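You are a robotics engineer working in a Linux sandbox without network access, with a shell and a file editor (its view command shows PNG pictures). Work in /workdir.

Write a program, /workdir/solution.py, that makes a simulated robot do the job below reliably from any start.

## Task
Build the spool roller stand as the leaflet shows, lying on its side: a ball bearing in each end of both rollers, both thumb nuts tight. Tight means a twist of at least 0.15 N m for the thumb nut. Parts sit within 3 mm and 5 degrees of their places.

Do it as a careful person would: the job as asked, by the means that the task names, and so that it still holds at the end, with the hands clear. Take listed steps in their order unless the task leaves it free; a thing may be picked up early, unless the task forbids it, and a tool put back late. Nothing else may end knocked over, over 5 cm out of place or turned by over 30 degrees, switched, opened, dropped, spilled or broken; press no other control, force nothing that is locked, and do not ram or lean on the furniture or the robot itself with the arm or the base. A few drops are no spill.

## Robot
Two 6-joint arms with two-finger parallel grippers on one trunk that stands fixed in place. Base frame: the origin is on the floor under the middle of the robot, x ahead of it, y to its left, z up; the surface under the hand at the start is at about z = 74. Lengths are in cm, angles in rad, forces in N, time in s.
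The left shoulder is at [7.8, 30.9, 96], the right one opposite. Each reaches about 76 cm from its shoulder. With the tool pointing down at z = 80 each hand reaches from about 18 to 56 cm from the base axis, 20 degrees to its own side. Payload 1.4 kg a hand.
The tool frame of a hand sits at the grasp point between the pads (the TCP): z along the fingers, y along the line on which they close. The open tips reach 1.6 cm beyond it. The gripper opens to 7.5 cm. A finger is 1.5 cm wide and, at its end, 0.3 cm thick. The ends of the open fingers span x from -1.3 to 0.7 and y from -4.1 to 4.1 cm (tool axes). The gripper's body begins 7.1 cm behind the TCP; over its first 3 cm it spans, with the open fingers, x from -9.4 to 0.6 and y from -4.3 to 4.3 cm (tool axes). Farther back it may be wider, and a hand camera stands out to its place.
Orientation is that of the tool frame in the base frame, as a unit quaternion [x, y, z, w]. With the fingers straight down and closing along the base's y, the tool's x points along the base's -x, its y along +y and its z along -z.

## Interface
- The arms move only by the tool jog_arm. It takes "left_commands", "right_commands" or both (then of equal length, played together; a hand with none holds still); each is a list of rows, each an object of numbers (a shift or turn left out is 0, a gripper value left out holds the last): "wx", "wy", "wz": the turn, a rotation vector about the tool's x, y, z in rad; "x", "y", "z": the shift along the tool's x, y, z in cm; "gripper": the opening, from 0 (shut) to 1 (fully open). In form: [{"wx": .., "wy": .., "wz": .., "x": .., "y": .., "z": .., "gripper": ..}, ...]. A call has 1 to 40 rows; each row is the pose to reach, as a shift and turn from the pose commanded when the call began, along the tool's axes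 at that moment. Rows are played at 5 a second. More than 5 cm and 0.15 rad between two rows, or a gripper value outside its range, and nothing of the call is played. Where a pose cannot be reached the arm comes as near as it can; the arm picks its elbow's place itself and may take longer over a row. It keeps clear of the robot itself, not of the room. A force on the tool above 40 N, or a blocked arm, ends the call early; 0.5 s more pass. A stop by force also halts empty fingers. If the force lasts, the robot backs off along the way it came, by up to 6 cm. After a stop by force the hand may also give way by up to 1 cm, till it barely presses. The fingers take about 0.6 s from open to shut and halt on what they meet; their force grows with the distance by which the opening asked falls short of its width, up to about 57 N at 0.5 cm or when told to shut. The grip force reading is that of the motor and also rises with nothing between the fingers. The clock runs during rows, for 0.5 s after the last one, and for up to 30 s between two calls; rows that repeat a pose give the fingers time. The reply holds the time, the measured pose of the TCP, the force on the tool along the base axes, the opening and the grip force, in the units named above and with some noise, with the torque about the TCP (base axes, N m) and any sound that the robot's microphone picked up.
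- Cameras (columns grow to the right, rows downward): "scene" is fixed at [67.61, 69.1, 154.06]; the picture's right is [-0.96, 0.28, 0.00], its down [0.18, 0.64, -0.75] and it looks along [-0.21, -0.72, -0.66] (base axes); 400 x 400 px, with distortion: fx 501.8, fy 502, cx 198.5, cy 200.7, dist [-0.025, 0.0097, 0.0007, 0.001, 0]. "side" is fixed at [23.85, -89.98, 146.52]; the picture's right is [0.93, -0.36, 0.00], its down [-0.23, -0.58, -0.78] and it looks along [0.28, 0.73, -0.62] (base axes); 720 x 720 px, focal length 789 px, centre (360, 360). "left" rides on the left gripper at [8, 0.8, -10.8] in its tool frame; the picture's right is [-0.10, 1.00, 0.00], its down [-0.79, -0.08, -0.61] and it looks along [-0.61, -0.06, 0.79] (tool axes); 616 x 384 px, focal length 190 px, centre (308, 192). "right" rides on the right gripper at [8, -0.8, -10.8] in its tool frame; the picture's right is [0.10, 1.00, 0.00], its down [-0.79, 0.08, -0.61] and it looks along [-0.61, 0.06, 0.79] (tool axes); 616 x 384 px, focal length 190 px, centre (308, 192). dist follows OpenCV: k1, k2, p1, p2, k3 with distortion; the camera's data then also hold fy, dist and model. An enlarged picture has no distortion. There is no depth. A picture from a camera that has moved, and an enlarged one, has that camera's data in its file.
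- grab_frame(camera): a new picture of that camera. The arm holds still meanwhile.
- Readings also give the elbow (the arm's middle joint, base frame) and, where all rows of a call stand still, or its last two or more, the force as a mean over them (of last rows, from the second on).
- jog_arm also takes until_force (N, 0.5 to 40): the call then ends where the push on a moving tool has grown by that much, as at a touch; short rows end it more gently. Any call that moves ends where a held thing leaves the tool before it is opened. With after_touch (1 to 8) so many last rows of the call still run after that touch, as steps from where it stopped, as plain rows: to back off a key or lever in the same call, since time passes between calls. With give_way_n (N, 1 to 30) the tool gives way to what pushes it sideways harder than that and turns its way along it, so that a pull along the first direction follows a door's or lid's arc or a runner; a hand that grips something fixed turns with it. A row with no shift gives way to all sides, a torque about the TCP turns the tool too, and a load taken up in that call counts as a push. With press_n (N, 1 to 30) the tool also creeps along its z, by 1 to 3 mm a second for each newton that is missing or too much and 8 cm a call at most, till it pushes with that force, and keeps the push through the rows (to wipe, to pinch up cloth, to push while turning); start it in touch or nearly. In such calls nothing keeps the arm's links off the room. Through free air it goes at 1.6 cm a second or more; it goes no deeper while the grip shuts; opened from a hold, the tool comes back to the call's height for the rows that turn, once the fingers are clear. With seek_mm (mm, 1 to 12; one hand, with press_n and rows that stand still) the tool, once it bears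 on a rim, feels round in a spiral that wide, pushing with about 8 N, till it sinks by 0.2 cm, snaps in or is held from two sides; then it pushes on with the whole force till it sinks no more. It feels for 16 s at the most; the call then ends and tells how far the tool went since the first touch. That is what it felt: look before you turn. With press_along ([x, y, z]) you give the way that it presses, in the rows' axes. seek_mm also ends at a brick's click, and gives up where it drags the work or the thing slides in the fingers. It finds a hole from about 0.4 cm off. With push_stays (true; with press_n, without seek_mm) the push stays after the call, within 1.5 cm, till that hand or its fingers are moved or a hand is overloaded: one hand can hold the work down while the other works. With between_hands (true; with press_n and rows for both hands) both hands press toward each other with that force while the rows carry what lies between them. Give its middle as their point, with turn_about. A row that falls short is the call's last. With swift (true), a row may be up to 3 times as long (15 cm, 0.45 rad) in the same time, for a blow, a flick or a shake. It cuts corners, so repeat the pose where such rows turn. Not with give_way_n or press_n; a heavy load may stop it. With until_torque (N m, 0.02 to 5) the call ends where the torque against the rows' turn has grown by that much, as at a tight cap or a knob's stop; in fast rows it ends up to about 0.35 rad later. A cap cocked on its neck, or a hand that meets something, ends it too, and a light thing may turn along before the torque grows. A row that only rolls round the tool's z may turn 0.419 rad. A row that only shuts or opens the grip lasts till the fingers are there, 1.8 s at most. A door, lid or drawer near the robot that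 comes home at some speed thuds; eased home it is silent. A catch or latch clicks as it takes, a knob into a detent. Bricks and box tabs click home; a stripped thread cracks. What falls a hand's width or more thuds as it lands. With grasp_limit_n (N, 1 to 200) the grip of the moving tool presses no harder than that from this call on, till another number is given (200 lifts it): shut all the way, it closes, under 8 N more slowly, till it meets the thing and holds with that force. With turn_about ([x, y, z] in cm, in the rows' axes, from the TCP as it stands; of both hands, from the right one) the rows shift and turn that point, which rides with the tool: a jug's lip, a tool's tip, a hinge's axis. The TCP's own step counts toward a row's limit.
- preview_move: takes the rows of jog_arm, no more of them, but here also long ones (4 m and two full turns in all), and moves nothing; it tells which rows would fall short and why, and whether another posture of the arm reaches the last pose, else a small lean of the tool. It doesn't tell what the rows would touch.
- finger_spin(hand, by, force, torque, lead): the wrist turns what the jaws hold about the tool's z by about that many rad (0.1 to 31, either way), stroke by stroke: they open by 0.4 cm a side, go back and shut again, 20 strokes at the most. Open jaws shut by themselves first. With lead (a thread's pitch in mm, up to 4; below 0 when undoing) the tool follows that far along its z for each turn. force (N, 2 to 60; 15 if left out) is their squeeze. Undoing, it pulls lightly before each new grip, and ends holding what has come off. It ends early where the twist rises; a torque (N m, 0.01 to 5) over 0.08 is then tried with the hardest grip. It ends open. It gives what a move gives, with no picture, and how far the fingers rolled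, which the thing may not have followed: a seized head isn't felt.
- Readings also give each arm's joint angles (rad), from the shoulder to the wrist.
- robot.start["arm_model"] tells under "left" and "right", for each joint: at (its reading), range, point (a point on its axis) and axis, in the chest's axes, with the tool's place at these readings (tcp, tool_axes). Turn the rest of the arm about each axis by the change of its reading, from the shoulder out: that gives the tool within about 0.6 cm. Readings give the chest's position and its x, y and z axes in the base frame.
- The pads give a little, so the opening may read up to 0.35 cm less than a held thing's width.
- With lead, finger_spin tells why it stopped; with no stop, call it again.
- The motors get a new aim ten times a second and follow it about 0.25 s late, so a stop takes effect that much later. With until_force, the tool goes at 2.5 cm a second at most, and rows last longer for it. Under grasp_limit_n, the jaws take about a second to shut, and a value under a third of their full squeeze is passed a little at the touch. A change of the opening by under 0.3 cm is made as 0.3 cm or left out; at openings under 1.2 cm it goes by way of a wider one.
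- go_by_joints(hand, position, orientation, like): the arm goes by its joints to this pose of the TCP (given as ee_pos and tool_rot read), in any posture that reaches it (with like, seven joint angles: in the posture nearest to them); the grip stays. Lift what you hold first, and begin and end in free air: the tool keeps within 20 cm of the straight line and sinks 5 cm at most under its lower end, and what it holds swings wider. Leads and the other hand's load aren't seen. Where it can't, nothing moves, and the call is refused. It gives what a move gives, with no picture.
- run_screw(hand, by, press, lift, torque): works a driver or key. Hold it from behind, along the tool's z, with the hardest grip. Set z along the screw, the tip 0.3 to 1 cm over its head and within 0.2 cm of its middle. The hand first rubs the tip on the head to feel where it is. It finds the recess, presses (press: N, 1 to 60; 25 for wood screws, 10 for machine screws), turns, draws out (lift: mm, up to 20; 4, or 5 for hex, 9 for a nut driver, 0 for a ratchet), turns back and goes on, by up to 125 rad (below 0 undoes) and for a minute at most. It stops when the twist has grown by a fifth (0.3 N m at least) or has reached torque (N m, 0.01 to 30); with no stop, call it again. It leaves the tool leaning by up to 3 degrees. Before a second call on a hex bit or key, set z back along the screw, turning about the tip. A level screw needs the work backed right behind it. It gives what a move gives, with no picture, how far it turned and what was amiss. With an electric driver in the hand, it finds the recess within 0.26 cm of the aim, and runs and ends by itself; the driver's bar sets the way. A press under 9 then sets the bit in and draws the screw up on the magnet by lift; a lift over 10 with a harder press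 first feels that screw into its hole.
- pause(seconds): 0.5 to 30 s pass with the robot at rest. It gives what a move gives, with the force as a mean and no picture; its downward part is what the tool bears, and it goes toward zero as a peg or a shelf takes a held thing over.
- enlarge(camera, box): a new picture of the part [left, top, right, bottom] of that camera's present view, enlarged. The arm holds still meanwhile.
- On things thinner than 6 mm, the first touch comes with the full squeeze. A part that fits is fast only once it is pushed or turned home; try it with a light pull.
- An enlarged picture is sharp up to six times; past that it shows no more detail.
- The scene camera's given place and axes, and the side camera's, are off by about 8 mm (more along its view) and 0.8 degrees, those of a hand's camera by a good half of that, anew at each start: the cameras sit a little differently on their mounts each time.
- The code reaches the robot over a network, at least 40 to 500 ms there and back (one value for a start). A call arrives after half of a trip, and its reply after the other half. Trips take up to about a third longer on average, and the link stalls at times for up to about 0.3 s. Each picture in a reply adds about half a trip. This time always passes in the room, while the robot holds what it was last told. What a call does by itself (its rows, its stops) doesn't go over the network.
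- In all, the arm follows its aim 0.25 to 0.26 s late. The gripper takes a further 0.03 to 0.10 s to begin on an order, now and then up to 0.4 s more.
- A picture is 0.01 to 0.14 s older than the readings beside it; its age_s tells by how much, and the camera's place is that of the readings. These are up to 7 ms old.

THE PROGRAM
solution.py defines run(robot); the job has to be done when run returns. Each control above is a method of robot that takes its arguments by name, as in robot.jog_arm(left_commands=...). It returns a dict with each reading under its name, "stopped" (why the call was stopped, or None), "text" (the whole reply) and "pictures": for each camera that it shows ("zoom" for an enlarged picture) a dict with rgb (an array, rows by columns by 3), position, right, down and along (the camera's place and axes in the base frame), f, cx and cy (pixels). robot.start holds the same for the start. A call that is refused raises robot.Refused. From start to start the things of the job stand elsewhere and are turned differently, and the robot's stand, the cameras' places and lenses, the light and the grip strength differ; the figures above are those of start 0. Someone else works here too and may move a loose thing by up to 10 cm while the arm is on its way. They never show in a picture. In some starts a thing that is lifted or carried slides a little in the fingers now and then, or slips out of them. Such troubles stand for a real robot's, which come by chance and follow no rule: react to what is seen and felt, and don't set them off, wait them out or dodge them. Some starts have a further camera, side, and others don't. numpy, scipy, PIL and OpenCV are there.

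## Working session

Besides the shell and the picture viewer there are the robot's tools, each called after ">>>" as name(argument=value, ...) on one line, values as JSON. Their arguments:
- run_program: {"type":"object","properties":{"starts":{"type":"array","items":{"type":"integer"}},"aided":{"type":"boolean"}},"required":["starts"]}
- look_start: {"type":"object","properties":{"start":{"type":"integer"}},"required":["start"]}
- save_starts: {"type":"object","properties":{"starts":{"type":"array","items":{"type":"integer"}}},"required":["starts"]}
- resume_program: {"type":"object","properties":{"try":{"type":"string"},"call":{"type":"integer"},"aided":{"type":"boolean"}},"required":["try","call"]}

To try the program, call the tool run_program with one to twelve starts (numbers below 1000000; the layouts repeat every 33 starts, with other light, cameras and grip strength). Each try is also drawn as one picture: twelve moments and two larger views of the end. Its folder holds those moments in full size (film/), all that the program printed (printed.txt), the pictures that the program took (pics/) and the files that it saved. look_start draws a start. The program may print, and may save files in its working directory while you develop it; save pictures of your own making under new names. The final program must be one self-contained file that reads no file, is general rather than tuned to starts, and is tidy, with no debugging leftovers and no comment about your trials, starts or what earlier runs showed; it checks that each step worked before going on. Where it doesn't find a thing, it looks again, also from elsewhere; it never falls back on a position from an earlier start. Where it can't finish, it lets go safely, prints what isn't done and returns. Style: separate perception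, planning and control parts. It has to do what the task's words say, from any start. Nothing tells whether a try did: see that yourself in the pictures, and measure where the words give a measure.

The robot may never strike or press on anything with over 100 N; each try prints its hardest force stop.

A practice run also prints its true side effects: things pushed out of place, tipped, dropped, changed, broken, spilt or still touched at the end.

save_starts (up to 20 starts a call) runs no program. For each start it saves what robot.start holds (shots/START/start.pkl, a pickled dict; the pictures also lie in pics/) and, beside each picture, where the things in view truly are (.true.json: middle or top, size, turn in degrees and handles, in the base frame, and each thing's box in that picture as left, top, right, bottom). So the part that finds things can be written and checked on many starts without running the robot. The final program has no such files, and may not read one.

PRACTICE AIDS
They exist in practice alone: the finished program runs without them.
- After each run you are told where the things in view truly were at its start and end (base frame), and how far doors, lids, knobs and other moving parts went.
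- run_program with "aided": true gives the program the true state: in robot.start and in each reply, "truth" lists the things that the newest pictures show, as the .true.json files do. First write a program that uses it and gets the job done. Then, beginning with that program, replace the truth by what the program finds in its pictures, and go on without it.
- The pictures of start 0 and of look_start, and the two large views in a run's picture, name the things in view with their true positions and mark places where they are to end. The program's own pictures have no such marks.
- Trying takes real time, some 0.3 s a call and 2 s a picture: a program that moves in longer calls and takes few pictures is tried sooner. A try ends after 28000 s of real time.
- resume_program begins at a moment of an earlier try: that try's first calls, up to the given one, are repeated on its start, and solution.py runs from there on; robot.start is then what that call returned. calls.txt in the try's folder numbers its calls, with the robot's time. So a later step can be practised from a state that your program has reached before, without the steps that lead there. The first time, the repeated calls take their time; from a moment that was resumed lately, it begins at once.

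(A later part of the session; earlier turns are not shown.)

View /workdir/view/a.png

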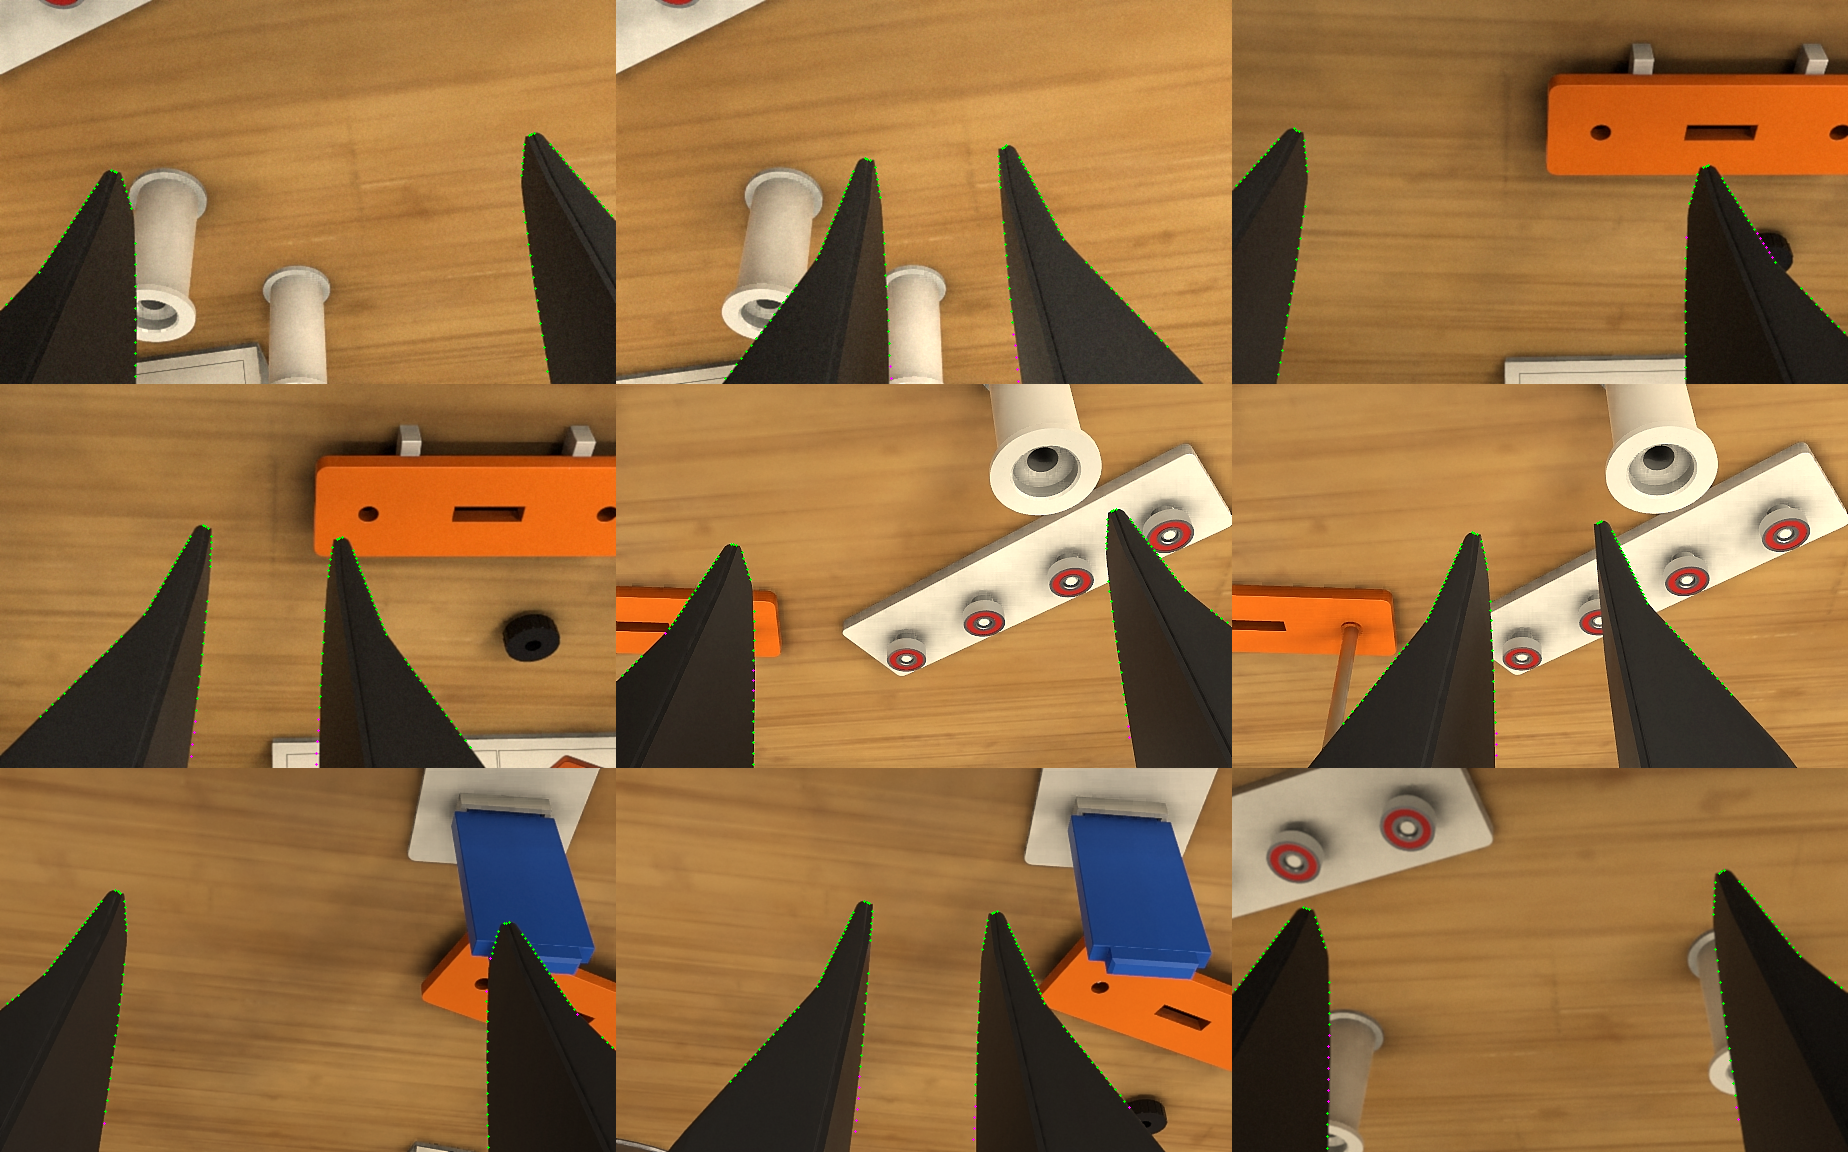

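```bash
cd /workdir; ls; ls src dev runs; wc -l src/*.py dev/*.py
```

```text
dev
pics
runs
shots
solution.py
src
start0
view
dev:
V.pkl
__pycache__
build.py
ex.py
fric.py
kin.py
mont.py
montage.py
sol.py
t1.py
t2.py
t3.py
t4.py
t5.py
viz.py

runs:
003_start0
004_start4
005_start4
006_start4
007_start1
007_start19
007_start3

src:
a_base.py
b_shapes.py
c_vision.py
  103 src/a_base.py
  257 src/b_shapes.py
  203 src/c_vision.py
    4 dev/build.py
   48 dev/ex.py
    9 dev/fric.py
   36 dev/kin.py
   19 dev/mont.py
   12 dev/montage.py
  563 dev/sol.py
   21 dev/t1.py
   17 dev/t2.py
   52 dev/t3.py
   35 dev/t4.py
   60 dev/t5.py
   42 dev/viz.py
 1481 total
```

```bash
cd /workdir; cat src/a_base.py src/b_shapes.py
```

```text
"""Builds the spool roller stand with two soft arms that are guided by their hand cameras.

The file has five parts: geometry, perception, planning, control and the job itself.
Lengths are in cm, angles in rad, and poses are 4 x 4 matrices.
"""
import itertools
from dataclasses import dataclass, field

import cv2
import numpy as np
from scipy.spatial import ConvexHull
from scipy.spatial.transform import Rotation

# ======================================================================================
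# Geometry
# ======================================================================================

UP = np.array([0.0, 0.0, 1.0])
HANDS = ("left", "right")
DEG = np.pi / 180


def unit(v):
    v = np.asarray(v, float)
    return v / np.maximum(np.linalg.norm(v, axis=-1, keepdims=True), 1e-12)


def norm(v):
    return float(np.linalg.norm(v))


def wrap(angle, period=2 * np.pi):
    return (angle + period / 2) % period - period / 2


def rot(vector):
    return cv2.Rodrigues(np.asarray(vector, float))[0]


def rot_z(angle):
    return rot([0.0, 0.0, angle])


def rot_vector(matrix):
    return Rotation.from_matrix(matrix).as_rotvec()


def turn_between(a, b):
    """The smallest rotation that takes direction a to direction b."""
    a, b = unit(a), unit(b)
    axis = np.cross(a, b)
    return rot(unit(axis) * np.arctan2(norm(axis), a @ b))


def angle_between(a, b):
    return float(np.arccos(np.clip(unit(a) @ unit(b), -1, 1)))


def pose(position=(0, 0, 0), rotation=None):
    result = np.eye(4)
    result[:3, 3] = position
    if rotation is not None:
        result[:3, :3] = rotation
    return result


def inv(p):
    return pose(-p[:3, :3].T @ p[:3, 3], p[:3, :3].T)


def apply(p, points):
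    return np.asarray(points, float) @ p[:3, :3].T + p[:3, 3]


def shifted(p, shift):
    return pose(p[:3, 3] + shift, p[:3, :3])


def difference(a, b):
    """Shift and turn from pose a to pose b, in the axes of a."""
    step = inv(a) @ b
    return np.r_[step[:3, 3], rot_vector(step[:3, :3])]


def stepped(p, step):
    return p @ pose(step[:3], rot(step[3:]))


def blend(a, b, share):
    return stepped(a, difference(a, b) * share)


def heading(p):
    return float(np.arctan2(p[1, 0], p[0, 0]))


def lean(p):
    return angle_between(p[:3, 2], UP)


def upright(p):
    """The same pose with its z axis turned to the vertical."""
    return pose(p[:3, 3], turn_between(p[:3, 2], UP) @ p[:3, :3])


# ======================================================================================
# Geometry: the shapes of the parts, each with its origin in the middle of its underside
# ======================================================================================

TOP, BOTTOM = (0, 90), (0, -90)


@dataclass
class Edges:
    """Points on edges, with the way the edge runs and the way a colour channel rises across it."""
    points: np.ndarray
    tangents: np.ndarray
    rising: np.ndarray
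    channels: np.ndarray
    weights: np.ndarray

    @staticmethod
    def of(points, tangents, rising, channel, weight=1.0):
        count = len(points)
        return Edges(points, np.broadcast_to(tangents, (count, 3)), np.broadcast_to(rising, (count, 3)),
                     np.full(count, CHANNEL_INDEX[channel]), np.full(count, float(weight)))

    @staticmethod
    def join(pieces):
        return Edges(*(np.concatenate([getattr(p, name) for p in pieces]) for name in Edges.__annotations__))

    def subset(self, keep):
        return Edges(*(getattr(self, name)[keep] for name in Edges.__annotations__))

    def moved(self, where):
        turn = where[:3, :3].T
        return Edges(apply(where, self.points), self.tangents @ turn, self.rising @ turn, self.channels, self.weights)


class Block:
    """A convex solid, given by the planes of its faces."""

    def __init__(self, normals, offsets):
        self.normals, self.offsets = np.asarray(normals, float), np.asarray(offsets, float)

    @staticmethod
    def box(low, high):
        return Block(np.vstack([np.eye(3), -np.eye(3)]), np.r_[high, -np.asarray(low, float)])

    @staticmethod
    def column(radius, bottom, top, centre=(0, 0), sides=16):
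        normals = radial(np.arange(sides) * 2 * np.pi / sides)
        offsets = normals[:, :2] @ centre + radius * np.cos(np.pi / sides)
        return Block(np.vstack([normals, UP, -UP]), np.r_[offsets, top, -bottom])

    @staticmethod
    def hull(corners):
        planes = np.unique(ConvexHull(corners).equations.round(6), axis=0)
        return Block(planes[:, :3], -planes[:, 3])

    def grown(self, margin):
        return Block(self.normals, self.offsets + margin)

    def distance(self, points):
        """A lower bound of each point's distance, below zero inside."""
        return (points @ self.normals.T - self.offsets).max(-1)

    def blocks(self, eye, points):
        """Whether the solid lies between the eye and each point."""
        room = self.offsets - 0.015 - self.normals @ eye
        rate = (points - eye) @ self.normals.T
        share = room / np.where(np.abs(rate) < 1e-9, 1e-9, rate)
        enter = np.where(rate < 0, share, 0).max(-1)
        leave = np.where(rate >= 0, share, 1).min(-1)
        return enter < leave


def radial(angles):
    return np.stack([np.cos(angles), np.sin(angles), np.zeros_like(angles)], -1)


def circle(radius, height, centre=(0, 0), count=48):
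    """A level circle as its points and their outward directions."""
    outward = radial((np.arange(count) + 0.5) * 2 * np.pi / count)
    return outward * radius + [centre[0], centre[1], height], outward


def rectangle(half_x, half_y, height, corner=0.1, spacing=0.25):
    """The straight sides of a level rectangle as their points and outward directions."""
    points, outward = [], []
    for axis, sign in itertools.product((0, 1), (-1, 1)):
        half = (half_x, half_y)
        reach = half[1 - axis] - corner
        side = np.full((max(3, int(2 * reach / spacing)), 3), float(height))
        side[:, axis], side[:, 1 - axis] = sign * half[axis], np.linspace(-reach, reach, len(side))
        points.append(side)
        outward.append(np.tile(sign * np.eye(3)[axis], (len(side), 1)))
    return np.vstack(points), np.vstack(outward)


def facing(eye, points, normals):
    return np.einsum("ni,ni->n", unit(eye - points), np.broadcast_to(normals, points.shape))


def marking(eye, outline, channel, inward=True, weight=1.0, face=UP):
    """An outline on a level face, across which the channel rises inward or outward."""
    points, outward = outline
    edges = Edges.of(points, np.cross(UP, outward), -outward if inward else outward, channel, weight)
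    return edges.subset(facing(eye, points, face) > 0.1)


def rim(eye, outline, slopes, channel, sign=1, weight=1.0):
    """Those parts of a rim that stand out against what lies behind.

    slopes tells how many degrees the normals of the rim's two faces point above the level.
    """
    points, outward = outline
    first, second = (outward * np.cos(s * DEG) + UP * np.sin(s * DEG) for s in slopes)
    edges = Edges.of(points, np.cross(UP, outward), -sign * unit(first + second), channel, weight)
    return edges.subset(facing(eye, points, first) * facing(eye, points, second) < 0)


def flanks(eye, radius, bottom, top, channel, centre=(0, 0), sign=1, weight=1.0, spacing=0.2):
    """The two lines along which an upright cylinder ends for the eye."""
    away = eye[:2] - centre
    bearing, spread = np.arctan2(away[1], away[0]), np.arccos(min(1.0, radius / max(norm(away), 1e-6)))
    heights = np.linspace(bottom, top, max(3, int((top - bottom) / spacing)))
    outward = np.repeat(radial(np.array([bearing - spread, bearing + spread])), len(heights), axis=0)
    points = outward * radius + [centre[0], centre[1], 0] + np.tile(heights, 2)[:, None] * UP
    return Edges.of(points, UP, -sign * outward, channel, weight).subset(np.full(len(points), spread > 0.5))


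def box_outline(eye, low, high, channel, skip=None, spacing=0.15):
    """The silhouette of a box, without the edges of the face whose normal is skip."""
    pieces = []
    for axis, signs in itertools.product(range(3), itertools.product((-1, 1), repeat=2)):
        others = [k for k in range(3) if k != axis]
        normals = [sign * np.eye(3)[k] for k, sign in zip(others, signs)]
        if skip is not None and any(n @ skip > 0.5 for n in normals):
            continue
        points = np.zeros((max(2, int((high[axis] - low[axis]) / spacing)), 3))
        points[:, axis] = np.linspace(low[axis] + 0.12, high[axis] - 0.12, len(points))
        for k, sign in zip(others, signs):
            points[:, k] = high[k] if sign > 0 else low[k]
        edges = Edges.of(points, np.eye(3)[axis], -normals[0] - normals[1], channel)
        pieces.append(edges.subset(facing(eye, points, normals[0]) * facing(eye, points, normals[1]) < 0))
    return Edges.join(pieces)


class SidePlate:
    name = "side plate"
    length, width, height = 15.0, 5.0, 0.8
    slot = (3.1, 0.9)
    axles = ((-5.0, 0.0), (5.0, 0.0))
    hole_radius = 0.45
    solids = [Block.box((-7.5, -2.5, 0), (7.5, 2.5, 0.8))]

    def slab_edges(self, eye):
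        top, bottom = (rectangle(self.length / 2, self.width / 2, z, 0.6) for z in (self.height, 0))
        slot = rectangle(self.slot[0] / 2, self.slot[1] / 2, self.height, 0.12, 0.15)
        return [rim(eye, top, TOP, "orange"), rim(eye, bottom, BOTTOM, "orange", weight=0.6),
                marking(eye, slot, "bright", inward=False)]

    def edges(self, eye):
        holes = [marking(eye, circle(self.hole_radius, self.height, c, 16), "bright", False) for c in self.axles]
        return Edges.join(self.slab_edges(eye) + holes)


class AxlePlate(SidePlate):
    name = "axle plate"
    tip, thread, radius, chamfer = 10.1, 8.6, 0.4, 0.13
    solids = SidePlate.solids + [Block.column(0.38, 0.8, 9.9, c) for c in SidePlate.axles]

    def tip_edges(self, eye):
        pieces = []
        for centre in self.axles:
            shoulder = self.tip - self.chamfer
            pieces += [flanks(eye, self.radius, self.thread + 0.3, shoulder - 0.05, "steel", centre, spacing=0.12),
                       rim(eye, circle(self.radius, shoulder, centre, 32), (0, 45), "steel"),
                       rim(eye, circle(self.radius - self.chamfer, self.tip, centre, 24), (45, 90), "steel")]
        return pieces

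    def edges(self, eye):
        return Edges.join(self.slab_edges(eye) + self.tip_edges(eye))


class Bearing:
    name = "bearing"
    radius, height = 1.1, 0.7
    seal = (0.6, 0.95)
    solids = [Block.column(1.1, 0, 0.7)]

    def edges(self, eye):
        return Edges.join([marking(eye, circle(self.seal[1], self.height), "red"),
                           marking(eye, circle(self.seal[0], self.height, count=32), "red", inward=False)])


class Roller:
    name = "roller"
    radius, flange_radius, flange, height = 1.5, 1.9, 0.3, 7.4
    mouth = 1.2
    solids = [Block.column(1.5, 0, 7.4), Block.column(1.9, 0, 0.3), Block.column(1.9, 7.1, 7.4)]

    def edges(self, eye):
        pieces = [flanks(eye, self.radius, self.flange + 0.2, self.height - self.flange - 0.2, "pale")]
        for bottom in (0, self.height - self.flange):
            for z, face in ((bottom, BOTTOM), (bottom + self.flange, TOP)):
                edges = rim(eye, circle(self.flange_radius, z, count=64), face, "pale")
                behind = edges.points + unit(edges.points - eye) * 30
                pieces.append(edges.subset(~self.solids[0].blocks(eye, behind)))
        return Edges.join(pieces)


class Brace:
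    name = "cross brace"
    width, thickness, height = 4.2, 0.8, 9.1
    tab_width, tab = 3.0, 0.7
    solids = [Block.box((-2.1, -0.4, 0.7), (2.1, 0.4, 8.4)), Block.box((-1.5, -0.4, 0.1), (1.5, 0.4, 9.0))]

    def edges(self, eye):
        x, y, tab_x = self.width / 2, self.thickness / 2, self.tab_width / 2
        edges = Edges.join([box_outline(eye, (-x, -y, self.tab), (x, y, self.height - self.tab), "blue"),
                            box_outline(eye, (-tab_x, -y, self.height - self.tab), (tab_x, y, self.height - 0.08),
                                        "blue", skip=-UP)])
        behind = edges.points + unit(edges.points - eye) * 30
        return edges.subset(~np.any([s.grown(-0.05).blocks(eye, behind) for s in self.solids], axis=0))


class Nut:
    name = "thumb nut"
    radius, height = 1.4, 1.2
    solids = [Block.column(1.4, 0, 1.2)]

    def edges(self, eye):
        return Edges.join([rim(eye, circle(self.radius, self.height, count=64), TOP, "bright", -1),
                           rim(eye, circle(self.radius, 0, count=64), BOTTOM, "bright", -1, 0.5),
                           flanks(eye, self.radius, 0.1, self.height - 0.1, "bright", sign=-1, weight=0.5)])


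SIDE_PLATE, AXLE_PLATE, BEARING, ROLLER, BRACE, NUT = SidePlate(), AxlePlate(), Bearing(), Roller(), Brace(), Nut()


FINGER_SECTIONS = ((1.6, -0.8, 0.6, 0.3), (-1.5, -3.5, 0.7, 0.7), (-4.5, -8.5, 0.7, 2.1), (-7.1, -9.5, 0.7, 2.8))
GRIPPER_BODY = Block.box((-9.4, -4.6, -20), (0.6, 4.6, -6.6))


def finger_corners(section, side):
    z, back, front, thickness = section
    return [(x, side * y, z) for x in (back, front) for y in (0, thickness)]


FINGERS = {side: [Block.hull(finger_corners(a, side) + finger_corners(b, side))
                  for a, b in itertools.pairwise(FINGER_SECTIONS)] for side in (-1, 1)}


def gripper_solids(tool, opening, margin=0.0):
    """The solids of a gripper with their poses."""
    solids = [(solid.grown(margin), tool @ pose((0, side * opening / 2, 0)))
              for side in (-1, 1) for solid in FINGERS[side]]
    return solids + [(GRIPPER_BODY.grown(margin), tool)]
```

```bash
cd /workdir; cat src/c_vision.py
```

```text
# ======================================================================================
# Perception: pictures, and fitting a shape to the edges in them
# ======================================================================================

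WOOD = np.array([1.0, 0.72, 0.39])
CHANNELS = {                      # weights on red, green and blue once the bench has the colour WOOD
    "orange": (1.0, -1.39, 0.0),
    "red": (1.0, -0.5, -0.5),
    "blue": (-0.5, 0.0, 1.0),
    "pale": (-0.39, 0.0, 1.0),
    "steel": (-0.39, 0.0, 1.0),
    "bright": (0.5, 0.4, 0.1),
}
CHANNEL_INDEX = {name: i for i, name in enumerate(CHANNELS)}


class Picture:
    """A picture with its camera's pose and its colours scaled to those of the bench."""

    def __init__(self, data, gains):
        self.rgb = data["rgb"].astype(np.float32) * gains.astype(np.float32)
        axes = np.column_stack([data["right"], data["down"], data["along"]])
        self.pose = pose(data["position"], Rotation.from_matrix(axes).as_matrix())
        self.f = float(data["f"])
        self.centre = np.array([data["cx"], data["cy"]], float) - 0.5
        self.size = np.array(self.rgb.shape[1::-1])
        self.channels = self.rgb @ np.array(list(CHANNELS.values()), np.float32).T
        self.channels[..., CHANNEL_INDEX["steel"]] = self.channels[..., CHANNEL_INDEX["steel"]].clip(None, 0.22)
        self.blockers = []
        self.known_gradients = {}

    def project(self, points):
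        local = apply(inv(self.pose), points)
        return self.centre + self.f * local[..., :2] / np.maximum(local[..., 2:], 0.1)

    def ray(self, pixels):
        flat = (np.asarray(pixels, float) - self.centre) / self.f
        return unit(np.concatenate([flat, np.ones_like(flat[..., :1])], -1)) @ self.pose[:3, :3].T

    def on_level(self, pixels, height):
        """Where the rays through these pixels meet a level plane."""
        rays = self.ray(pixels)
        reach = (height - self.pose[2, 3]) / np.minimum(rays[..., 2:], -1e-3)
        return self.pose[:3, 3] + rays * reach

    def holds(self, pixels, margin=2):
        return np.all((pixels >= margin) & (pixels <= self.size - 1 - margin), axis=-1)

    def sample(self, pixels, image=None):
        image = self.rgb if image is None else image
        grid = np.asarray(pixels, np.float32).reshape(len(pixels), -1, 2)
        values = cv2.remap(image, grid[..., 0], grid[..., 1], cv2.INTER_LINEAR, borderMode=cv2.BORDER_REPLICATE)
        return values.reshape(np.shape(pixels)[:-1] + image.shape[2:])

    def gradients(self, blur):
        """For each pixel and channel, the rise across an edge that is about blur pixels wide."""
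        if blur not in self.known_gradients:
            smooth = cv2.GaussianBlur(self.channels, (0, 0), blur)
            self.known_gradients[blur] = np.stack(np.gradient(smooth, axis=(1, 0)), -1) * 2.5 * blur
        return self.known_gradients[blur]

    def sees(self, points, blockers=()):
        """Which of these points lie in the picture and behind none of the solids."""
        eye = self.pose[:3, 3]
        seen = self.holds(self.project(points)) & ((points - eye) @ self.pose[:3, 2] > 1)
        for solid, where in itertools.chain(self.blockers, blockers):
            back = inv(where)
            seen &= ~solid.blocks(apply(back, eye), apply(back, points))
        return seen


@dataclass
class Fit:
    pose: np.ndarray
    support: float = 0.0          # share of the edge points in view that lie on an edge
    count: int = 0                # number of those points
    spread: np.ndarray = None     # covariance of the shift and turn, in the shape's axes

    def good(self, support=0.6, count=20):
        return self.support >= support and self.count >= count


def edge_offsets(picture, pixels, normals, channels, reach):
    """Along each normal, the offset of the likeliest rising edge within reach, and whether there is one."""
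    stride = max(0.5, reach / 12)
    steps = np.arange(-reach - 2, reach + 2.01, stride)
    sideways = np.array([-1.5, 0.0, 1.5])[:, None] * np.stack([-normals[:, 1], normals[:, 0]], -1)[:, None]
    grid = pixels[:, None, None] + steps[:, None, None] * normals[:, None, None] + sideways[:, None]
    profiles = np.zeros(grid.shape[:2], np.float32)
    for channel in np.unique(channels):
        rows = channels == channel
        profiles[rows] = picture.sample(grid[rows], picture.channels[..., channel]).mean(-1)
    blur = max(0.8 / stride, 0.8)
    taps = np.arange(-int(3 * blur + 0.5), int(3 * blur + 0.5) + 1)
    kernel = taps * np.exp(-0.5 * (taps / blur) ** 2)
    rise = cv2.filter2D(profiles, -1, (kernel / kernel[taps > 0].sum())[None].astype(np.float32),
                        borderType=cv2.BORDER_REPLICATE)
    middle = rise[:, 1:-1]
    peaks = (middle > rise[:, :-2]) & (middle >= rise[:, 2:]) & (middle > 0.02)
    merit = np.where(peaks, np.sqrt(np.clip(middle, 0, 0.25)) * np.exp(-0.5 * (steps[1:-1] / reach) ** 2), 0)
    best = merit.argmax(1) + 1
    rows = np.arange(len(best))
    before, at, after = rise[rows, best - 1], rise[rows, best], rise[rows, best + 1]
    offsets = steps[best] + stride * 0.5 * (before - after) / np.minimum(before - 2 * at + after, -1e-9)
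    return offsets, merit.max(1) > 0


@dataclass
class Outline:
    """The edge points of a shape as a picture would show them."""
    edges: Edges
    pixels: np.ndarray
    normals: np.ndarray
    slopes: np.ndarray            # pixels along the normal for each shift and turn of the shape
    scale: float                  # pixels per cm


def outline_in(picture, shape, where, blockers=()):
    to_camera = inv(picture.pose) @ where
    edges = shape.edges(inv(to_camera)[:3, 3])
    seen = picture.sees(apply(where, edges.points), [(s, where) for s in shape.solids] + list(blockers))
    if seen.sum() < 3:
        return None
    edges = edges.subset(seen)
    local = apply(to_camera, edges.points)
    pixels = picture.centre + picture.f * local[:, :2] / local[:, 2:]
    slope = np.zeros((len(local), 2, 3))
    slope[:, 0, 0] = slope[:, 1, 1] = 1
    slope[:, :, 2] = -local[:, :2] / local[:, 2:]
    slope = (picture.f / local[:, 2])[:, None, None] * slope @ to_camera[:3, :3]
    along = unit(np.einsum("nij,nj->ni", slope, edges.tangents))
    normals = np.stack([-along[:, 1], along[:, 0]], -1)
    normals *= np.sign(np.einsum("ni,nij,nj->n", normals, slope, edges.rising) + 1e-12)[:, None]
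    push = np.einsum("ni,nij->nj", normals, slope)
    slopes = np.hstack([push, np.cross(edges.points, push)])
    return Outline(edges, pixels, normals, slopes, picture.f / np.median(local[:, 2]))


def measure_edges(shape, where, picture, reach_cm, blockers):
    """For the shape's edge points in view: offsets to the picture's edges, and how a step changes them."""
    outline = outline_in(picture, shape, where, blockers)
    if outline is None:
        return None
    reach = max(2.0, reach_cm * outline.scale)
    offsets, found = edge_offsets(picture, outline.pixels, outline.normals, outline.edges.channels, reach)
    return offsets, found, outline.slopes, outline.edges.weights, np.full(len(offsets), reach)


def search_shape(shape, picture, guesses, radius, blockers=(), grain=0.12):
    """Slides each guess's outline over the picture by up to radius; gives the best pose and its score."""
    best = guesses[0], 0.0
    for guess in guesses:
        outline = outline_in(picture, shape, guess, blockers)
        if outline is None:
            continue
        stride = max(1.0, grain * outline.scale)
        gradients = picture.gradients(round(stride))
        span = np.arange(-int(radius * outline.scale / stride), int(radius * outline.scale / stride) + 1) * stride
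        shifts = np.stack(np.meshgrid(span, span), -1).reshape(-1, 2)
        shifts = shifts[np.hypot(*shifts.T) <= span[-1] + 1e-6]
        some = slice(None, None, 1 + len(outline.pixels) // 150)
        spots = np.clip(np.round(outline.pixels[some] + shifts[:, None]).astype(int), 0, picture.size - 1)
        local = gradients[spots[..., 1], spots[..., 0], outline.edges.channels[some]]
        across = np.einsum("snk,nk->sn", local, outline.normals[some])
        score = (np.clip(across / 0.08, 0, 1) * (across / (np.hypot(local[..., 0], local[..., 1]) + 1e-6)) ** 4).mean(1)
        score *= 1 - 0.1 * np.square(shifts).sum(1) / max(span[-1] ** 2, 1)
        if score.max() > best[1]:
            anchor = apply(guess, outline.edges.points.mean(0))
            moved = picture.on_level(picture.project(anchor) + shifts[score.argmax()], anchor[2])
            best = shifted(guess, moved - anchor), float(score.max())
    return best


def fit_shape(shape, pictures, guess, doubt, reach=0.6, blockers=(), start=None):
    """Moves a shape from a guessed pose onto the edges in the pictures.

    doubt holds the standard deviations of the guess: three shifts and three turns in the shape's axes.
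    reach is how far from its edges the search starts.
    """
    stiffness = np.diag(1 / np.square(np.asarray(doubt, float)))
    where = guess if start is None else start
    result = Fit(where, spread=np.linalg.inv(stiffness))
    reaches = [r for r in reach * 0.6 ** np.arange(10) if r > 0.1] + [0.08, 0.05]
    for reach_cm in [reach] + reaches:
        found = [measure_edges(shape, where, p, reach_cm, blockers) for p in pictures]
        found = [m for m in found if m is not None]
        if not found:
            return result
        offsets, valid, slopes, weights, limit = (np.concatenate(column) for column in zip(*found))
        drift = difference(guess, where)
        step = np.zeros(6)
        for share in (1.5, 1.0, 0.7, 0.5):
            width = np.maximum(limit * share, 1.2)
            misses = offsets - slopes @ step
            trust = weights * valid * np.clip(1 - (misses / width) ** 2, 0, 1) ** 2 / np.maximum(0.5 * width, 0.9) ** 2
            information = slopes.T @ (slopes * trust[:, None]) + stiffness
            step = np.linalg.solve(information, slopes.T @ (trust * offsets) - stiffness @ drift)
        where = stepped(where, step)
        close = valid & (np.abs(offsets - slopes @ step) < np.maximum(0.4 * limit, 1.0))
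        result = Fit(where, float(weights[close].sum() / weights.sum()), int(close.sum()), np.linalg.inv(information))
    return result
```

```bash
cd /workdir; cat dev/kin.py dev/ex.py dev/viz.py dev/build.py dev/mont.py; cat solution.py
```

```text
import numpy as np
from scipy.spatial.transform import Rotation as Rot
def T_of(R,p):
    T=np.eye(4); T[:3,:3]=R; T[:3,3]=p; return T
def rv(w): return Rot.from_rotvec(w).as_matrix()
J=[0,1,3,4,5,6]
class Kin:
    def __init__(s,start,hand):
        m=start['arm_model'][hand]
        C=np.array(start['chest axes']).T; c=np.array(start['chest position'])
        s.q0=np.array(m['at'])[J]; s.rng=np.array(m['range'])[J]
        s.pt=np.array(m['point'])[J]@C.T+c
        ax=np.array(m['axis'])[J]@C.T; s.ax=ax/np.linalg.norm(ax,axis=1)[:,None]
        R=Rot.from_matrix(C@np.array(m['tool_axes']).T).as_matrix()
        s.T0=T_of(R,C@np.array(m['tcp'])+c)
    def fk(s,q,jac=False):
        T=np.eye(4); A=[];P=[]
        for a,p,d in zip(s.ax,s.pt,q-s.q0):
            A.append(T[:3,:3]@a); P.append(T[:3,:3]@p+T[:3,3])
            R=rv(a*d); T=T@T_of(R,p-R@p)
        T=T@s.T0
        if not jac: return T
        A=np.array(A);P=np.array(P)
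        return T,np.vstack([np.cross(A,T[:3,3]-P).T,A.T])
    def ik(s,T,q):
        q=q.copy()
        for i in range(60):
            F,Jm=s.fk(q,True)
            e=np.r_[T[:3,3]-F[:3,3],20*Rot.from_matrix(T[:3,:3]@F[:3,:3].T).as_rotvec()]
            if np.abs(e).max()<1e-4: break
            Jm[3:]*=20
            d=np.linalg.solve(Jm.T@Jm+0.05*np.eye(6),Jm.T@e)
            q+=d*min(1,0.4/np.abs(d).max())
        return q,np.abs(e).max()
def pose(r,h): return T_of(Rot.from_quat(r[h+'_tool_rot']).as_matrix(),r[h+'_ee_pos'])
def joints(r,h): return np.array(r[h+'_joint angles'])[J]
"""exploration helpers"""
import numpy as np, cv2, pickle, time
from kin import *
np.set_printoptions(precision=3,suppress=True,linewidth=200)
DOWN=np.diag([-1.,1,-1])
def Rz(a): return rv([0,0,a])
def ori(yaw,tilt=0,roll=0):
    "yaw: heading of -x tool; tilt: outward"
    return Rz(np.radians(yaw))@rv([0,-np.radians(tilt),0])@DOWN@Rz(np.radians(roll))
def truth(r,name): return [t for t in r['truth'] if t['name']==name]
class Ex:
    def __init__(s,robot):
        s.r=robot; s.last=robot.start; s.log=[]; s.pics=[]
        s.cmd={h:pose(robot.start,h) for h in('left','right')}
    def rec(s,tag,r,h):
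        s.last=r
        s.log.append((tag,h,s.cmd[h].copy(),{k:v for k,v in r.items() if k not in('pictures','truth')}))
        return r
    def rows(s,h,T,step=2.5,astep=0.1):
        D=np.linalg.inv(s.cmd[h])@T
        w=Rot.from_matrix(D[:3,:3]).as_rotvec(); p=D[:3,3]
        n=int(max(1,np.ceil(np.linalg.norm(p)/step),np.ceil(np.linalg.norm(w)/astep)))
        return [dict(zip(('x','y','z','wx','wy','wz'),map(float,np.r_[p,w]*k/n))) for k in range(1,n+1)]
    def move(s,h,T,tag='',step=2.5,astep=0.1,hold=0,grip=None,**kw):
        rows=s.rows(h,T,step,astep); rows+= [dict(rows[-1]) for _ in range(hold)]
        if grip is not None:
            for r in rows: r['gripper']=grip
        r=s.r.jog_arm(**{h+'_commands':rows},**kw)
        s.cmd[h]=T.copy()
        if r['stopped']: print('STOPPED',tag,r['stopped']); s.cmd[h]=pose(r,h)
        return s.rec(tag,r,h)
    def pic(s,h,tag,box=None):
        if box is None: p=s.r.grab_frame(camera=h)['pictures'][h]
        else: p=s.r.enlarge(camera=h,box=[float(b) for b in box])['pictures']['zoom']
        s.pics.append((tag,h,p,len(s.log)-1)); cv2.imwrite(f'p_{tag}.png',p['rgb'][...,::-1]); return p
    def zoom_at(s,h,tag,p0,pts,margin=1.25,maxz=6):
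        uv=proj(p0,np.array(pts,float)); c=(uv.min(0)+uv.max(0))/2; d=(uv.max(0)-uv.min(0))*margin
        H,W=p0['rgb'].shape[:2]; z=max(1,min(maxz,W/max(d[0],1),H/max(d[1],1)))
        w,hh=W/z/2,H/z/2; c=np.clip(c,[w,hh],[W-w,H-hh])
        return s.pic(h,tag,[c[0]-w,c[1]-hh,c[0]+w,c[1]+hh])
    def save(s):
        pickle.dump(dict(start={k:v for k,v in s.r.start.items()},log=s.log,pics=s.pics),open('log.pkl','wb'))
def proj(p,X):
    d=X-p['position']; z=d@p['along']
    return np.stack([p['cx']+p['f']*(d@p['right'])/z,p['cy']+p['f']*(d@p['down'])/z],-1)
def corners(t):
    a=np.radians(t['yaw']); s=np.array(t['size'])/2
    return np.array([Rz(a)@(s*[i,j,k])+t['centre'] for i in(-1,1) for j in(-1,1) for k in(-1,1)])
import numpy as np, cv2
import sol as S
def draw(im,pic,shape,where,scale=1,col=None,blockers=()):
    m=S.measure_edges(shape,where,pic,0.05,blockers)
    if m is None: return im
    off,found,_,w,reach=m; reach=reach[0]; px=S.outline_in(pic,shape,where,blockers).pixels
    for o,f,p in zip(off,found,px):
        c=col or ((0,255,0) if f and abs(o)<max(1,.4*reach) else (255,0,255))
        cv2.circle(im,tuple(int(v) for v in np.round((p+.5)*scale-.5)),1,c,-1)
    return im
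def base(pic,scale=1):
    im=np.clip(pic.rgb*170,0,255).astype(np.uint8)[...,::-1].copy()
    return cv2.resize(im,None,fx=scale,fy=scale,interpolation=cv2.INTER_CUBIC) if scale!=1 else im
def tile(ims,cols,path):
    h=max(i.shape[0] for i in ims); w=max(i.shape[1] for i in ims)
    M=np.zeros((((len(ims)+cols-1)//cols)*h,cols*w,3),np.uint8)
    for k,im in enumerate(ims):
        r,c=divmod(k,cols); M[r*h:r*h+im.shape[0],c*w:c*w+im.shape[1]]=im
    cv2.imwrite(path,M)
def gains_of(rgb):
    f=rgb.reshape(-1,3).astype(float)+1
    a=np.log(f[:,0]/f[:,1]); b=np.log(f[:,1]/f[:,2])
    m=(b>0.4)&(b<0.95)&(a>0.05)&(a<0.55)&(f[:,0]>60)
    return S.WOOD/np.median(f[m],0)

from kin import pose as rpose
SH={'axle plate':S.AXLE_PLATE,'side plate':S.SIDE_PLATE,'ball bearing':S.BEARING,'flanged roller':S.ROLLER,'cross brace':S.BRACE,'thumb nut':S.NUT}
Z0={'axle plate':74,'side plate':75.2,'ball bearing':75.6,'flanged roller':74,'cross brace':74.5,'thumb nut':74}
def things(truth):
    return [(SH[t['name']],S.pose([*t['centre'][:2],Z0[t['name']]],S.rot_z(t['yaw']*S.DEG))) for t in truth if t['name'] in SH]
class Data:
    def __init__(s,run):
        import pickle
        s.D=D=pickle.load(open(f'/workdir/runs/{run}/log.pkl','rb')); st=s.start=D['start']
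        s.G={h:gains_of(st['pictures'][h]['rgb']) for h in S.HANDS}
        s.M={h:S.inv(rpose(st,h))@S.Picture(st['pictures'][h],s.G[h]).pose for h in S.HANDS}
    def pics(s,cond):
        for tag,h,p,i in s.D['pics']:
            if h in S.HANDS and cond(tag):
                P=S.Picture(p,s.G[h]); r=s.D['log'][i][3]; P.tool=P.pose@S.inv(s.M[h]); P.r=r; P.h=h; P.tag=tag
                P.blockers=S.gripper_solids(P.tool,r[h+'_width'],0.45)
                yield P
import glob,sys
txt=''.join(open(f).read() for f in sorted(glob.glob('/workdir/src/*.py')))
open('/workdir/dev/sol.py','w').write(txt)
if len(sys.argv)>1: open('/workdir/solution.py','w').write(txt)
#!/usr/bin/env python3
"""mont.py out cols [-s scale] files..."""
import sys, cv2, numpy as np, os
a=sys.argv[1:]
out=a[0]; cols=int(a[1]); a=a[2:]
sc=1.0
if a[0]=='-s': sc=float(a[1]); a=a[2:]
ims=[]
for f in a:
    im=cv2.imread(f)
    if sc!=1: im=cv2.resize(im,None,fx=sc,fy=sc,interpolation=cv2.INTER_AREA if sc<1 else cv2.INTER_CUBIC)
    cv2.putText(im,os.path.basename(f)[:-4][:40],(3,14),0,0.5,(0,255,255),1)
    ims.append(im)
h=max(i.shape[0] for i in ims); w=max(i.shape[1] for i in ims)
rows=(len(ims)+cols-1)//cols
M=np.zeros((rows*h,cols*w,3),np.uint8)
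for k,im in enumerate(ims):
    r,c=divmod(k,cols); M[r*h:r*h+im.shape[0],c*w:c*w+im.shape[1]]=im
cv2.imwrite(out,M)
import sys; sys.path.insert(0,'/workdir/dev')
from ex import *
def run(robot):
    E=Ex(robot); st=robot.start
    rng=np.random.default_rng(1)
    ax=truth(st,'axle plate')[0]
    for h,sg,o in (('right',-1,'left'),('left',1,'right')):
        E.move(o,T_of(ori(-sg*20,10),[28,-sg*44,97]),step=4,astep=.14)
        K=Kin(st,h); k=0
        E.move(h,T_of(ori(0,10),[33,sg*25,92]),step=4,astep=.14,hold=3)
        for g in (1,0.6,0.3,0,1):
            E.move(h,E.cmd[h],grip=g,hold=4); E.pic(h,f'{h}_f{g}',[308-77,185-48,308+77,185+48])
        while k<16:
            pos=np.array([rng.uniform(28,48),sg*rng.uniform(-5,35),rng.uniform(88,95)])
            rad=np.degrees(np.arctan2(pos[1]-sg*30,pos[0]-6))
            T=T_of(ori(rad+rng.uniform(-60,60),rng.uniform(-5,25)),pos)
            q,e=K.ik(T,joints(E.last,h))
            if e>1e-2 or (q<K.rng[:,0]+.08).any() or (q>K.rng[:,1]-.08).any() or q[2]<.5: continue
            if np.linalg.norm(Rot.from_matrix(T[:3,:3]@E.cmd[h][:3,:3].T).as_rotvec())>2: continue
            E.move(h,T,step=4,astep=.14,hold=4)
            p=E.pic(h,f'{h}_w{k}')
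            uv=proj(p,np.array(ax['centre']))
            if 100<uv[0]<500 and 40<uv[1]<200: E.zoom_at(h,f'{h}_ax{k}',p,corners(ax),1.4)
            if k%4==3:
                for j,d in enumerate([[0,0,1],[0,0,0],[0,0,-1],[0,0,0]]):
                    T2=T.copy(); T2[:3,3]+=np.array(d)*1.5+d[2]*np.array([-1,1,0]); E.move(h,T2,hold=4)
                    if not d[2]: E.pic(h,f'{h}_w{k}_{j}')
            k+=1
    E.save()
```

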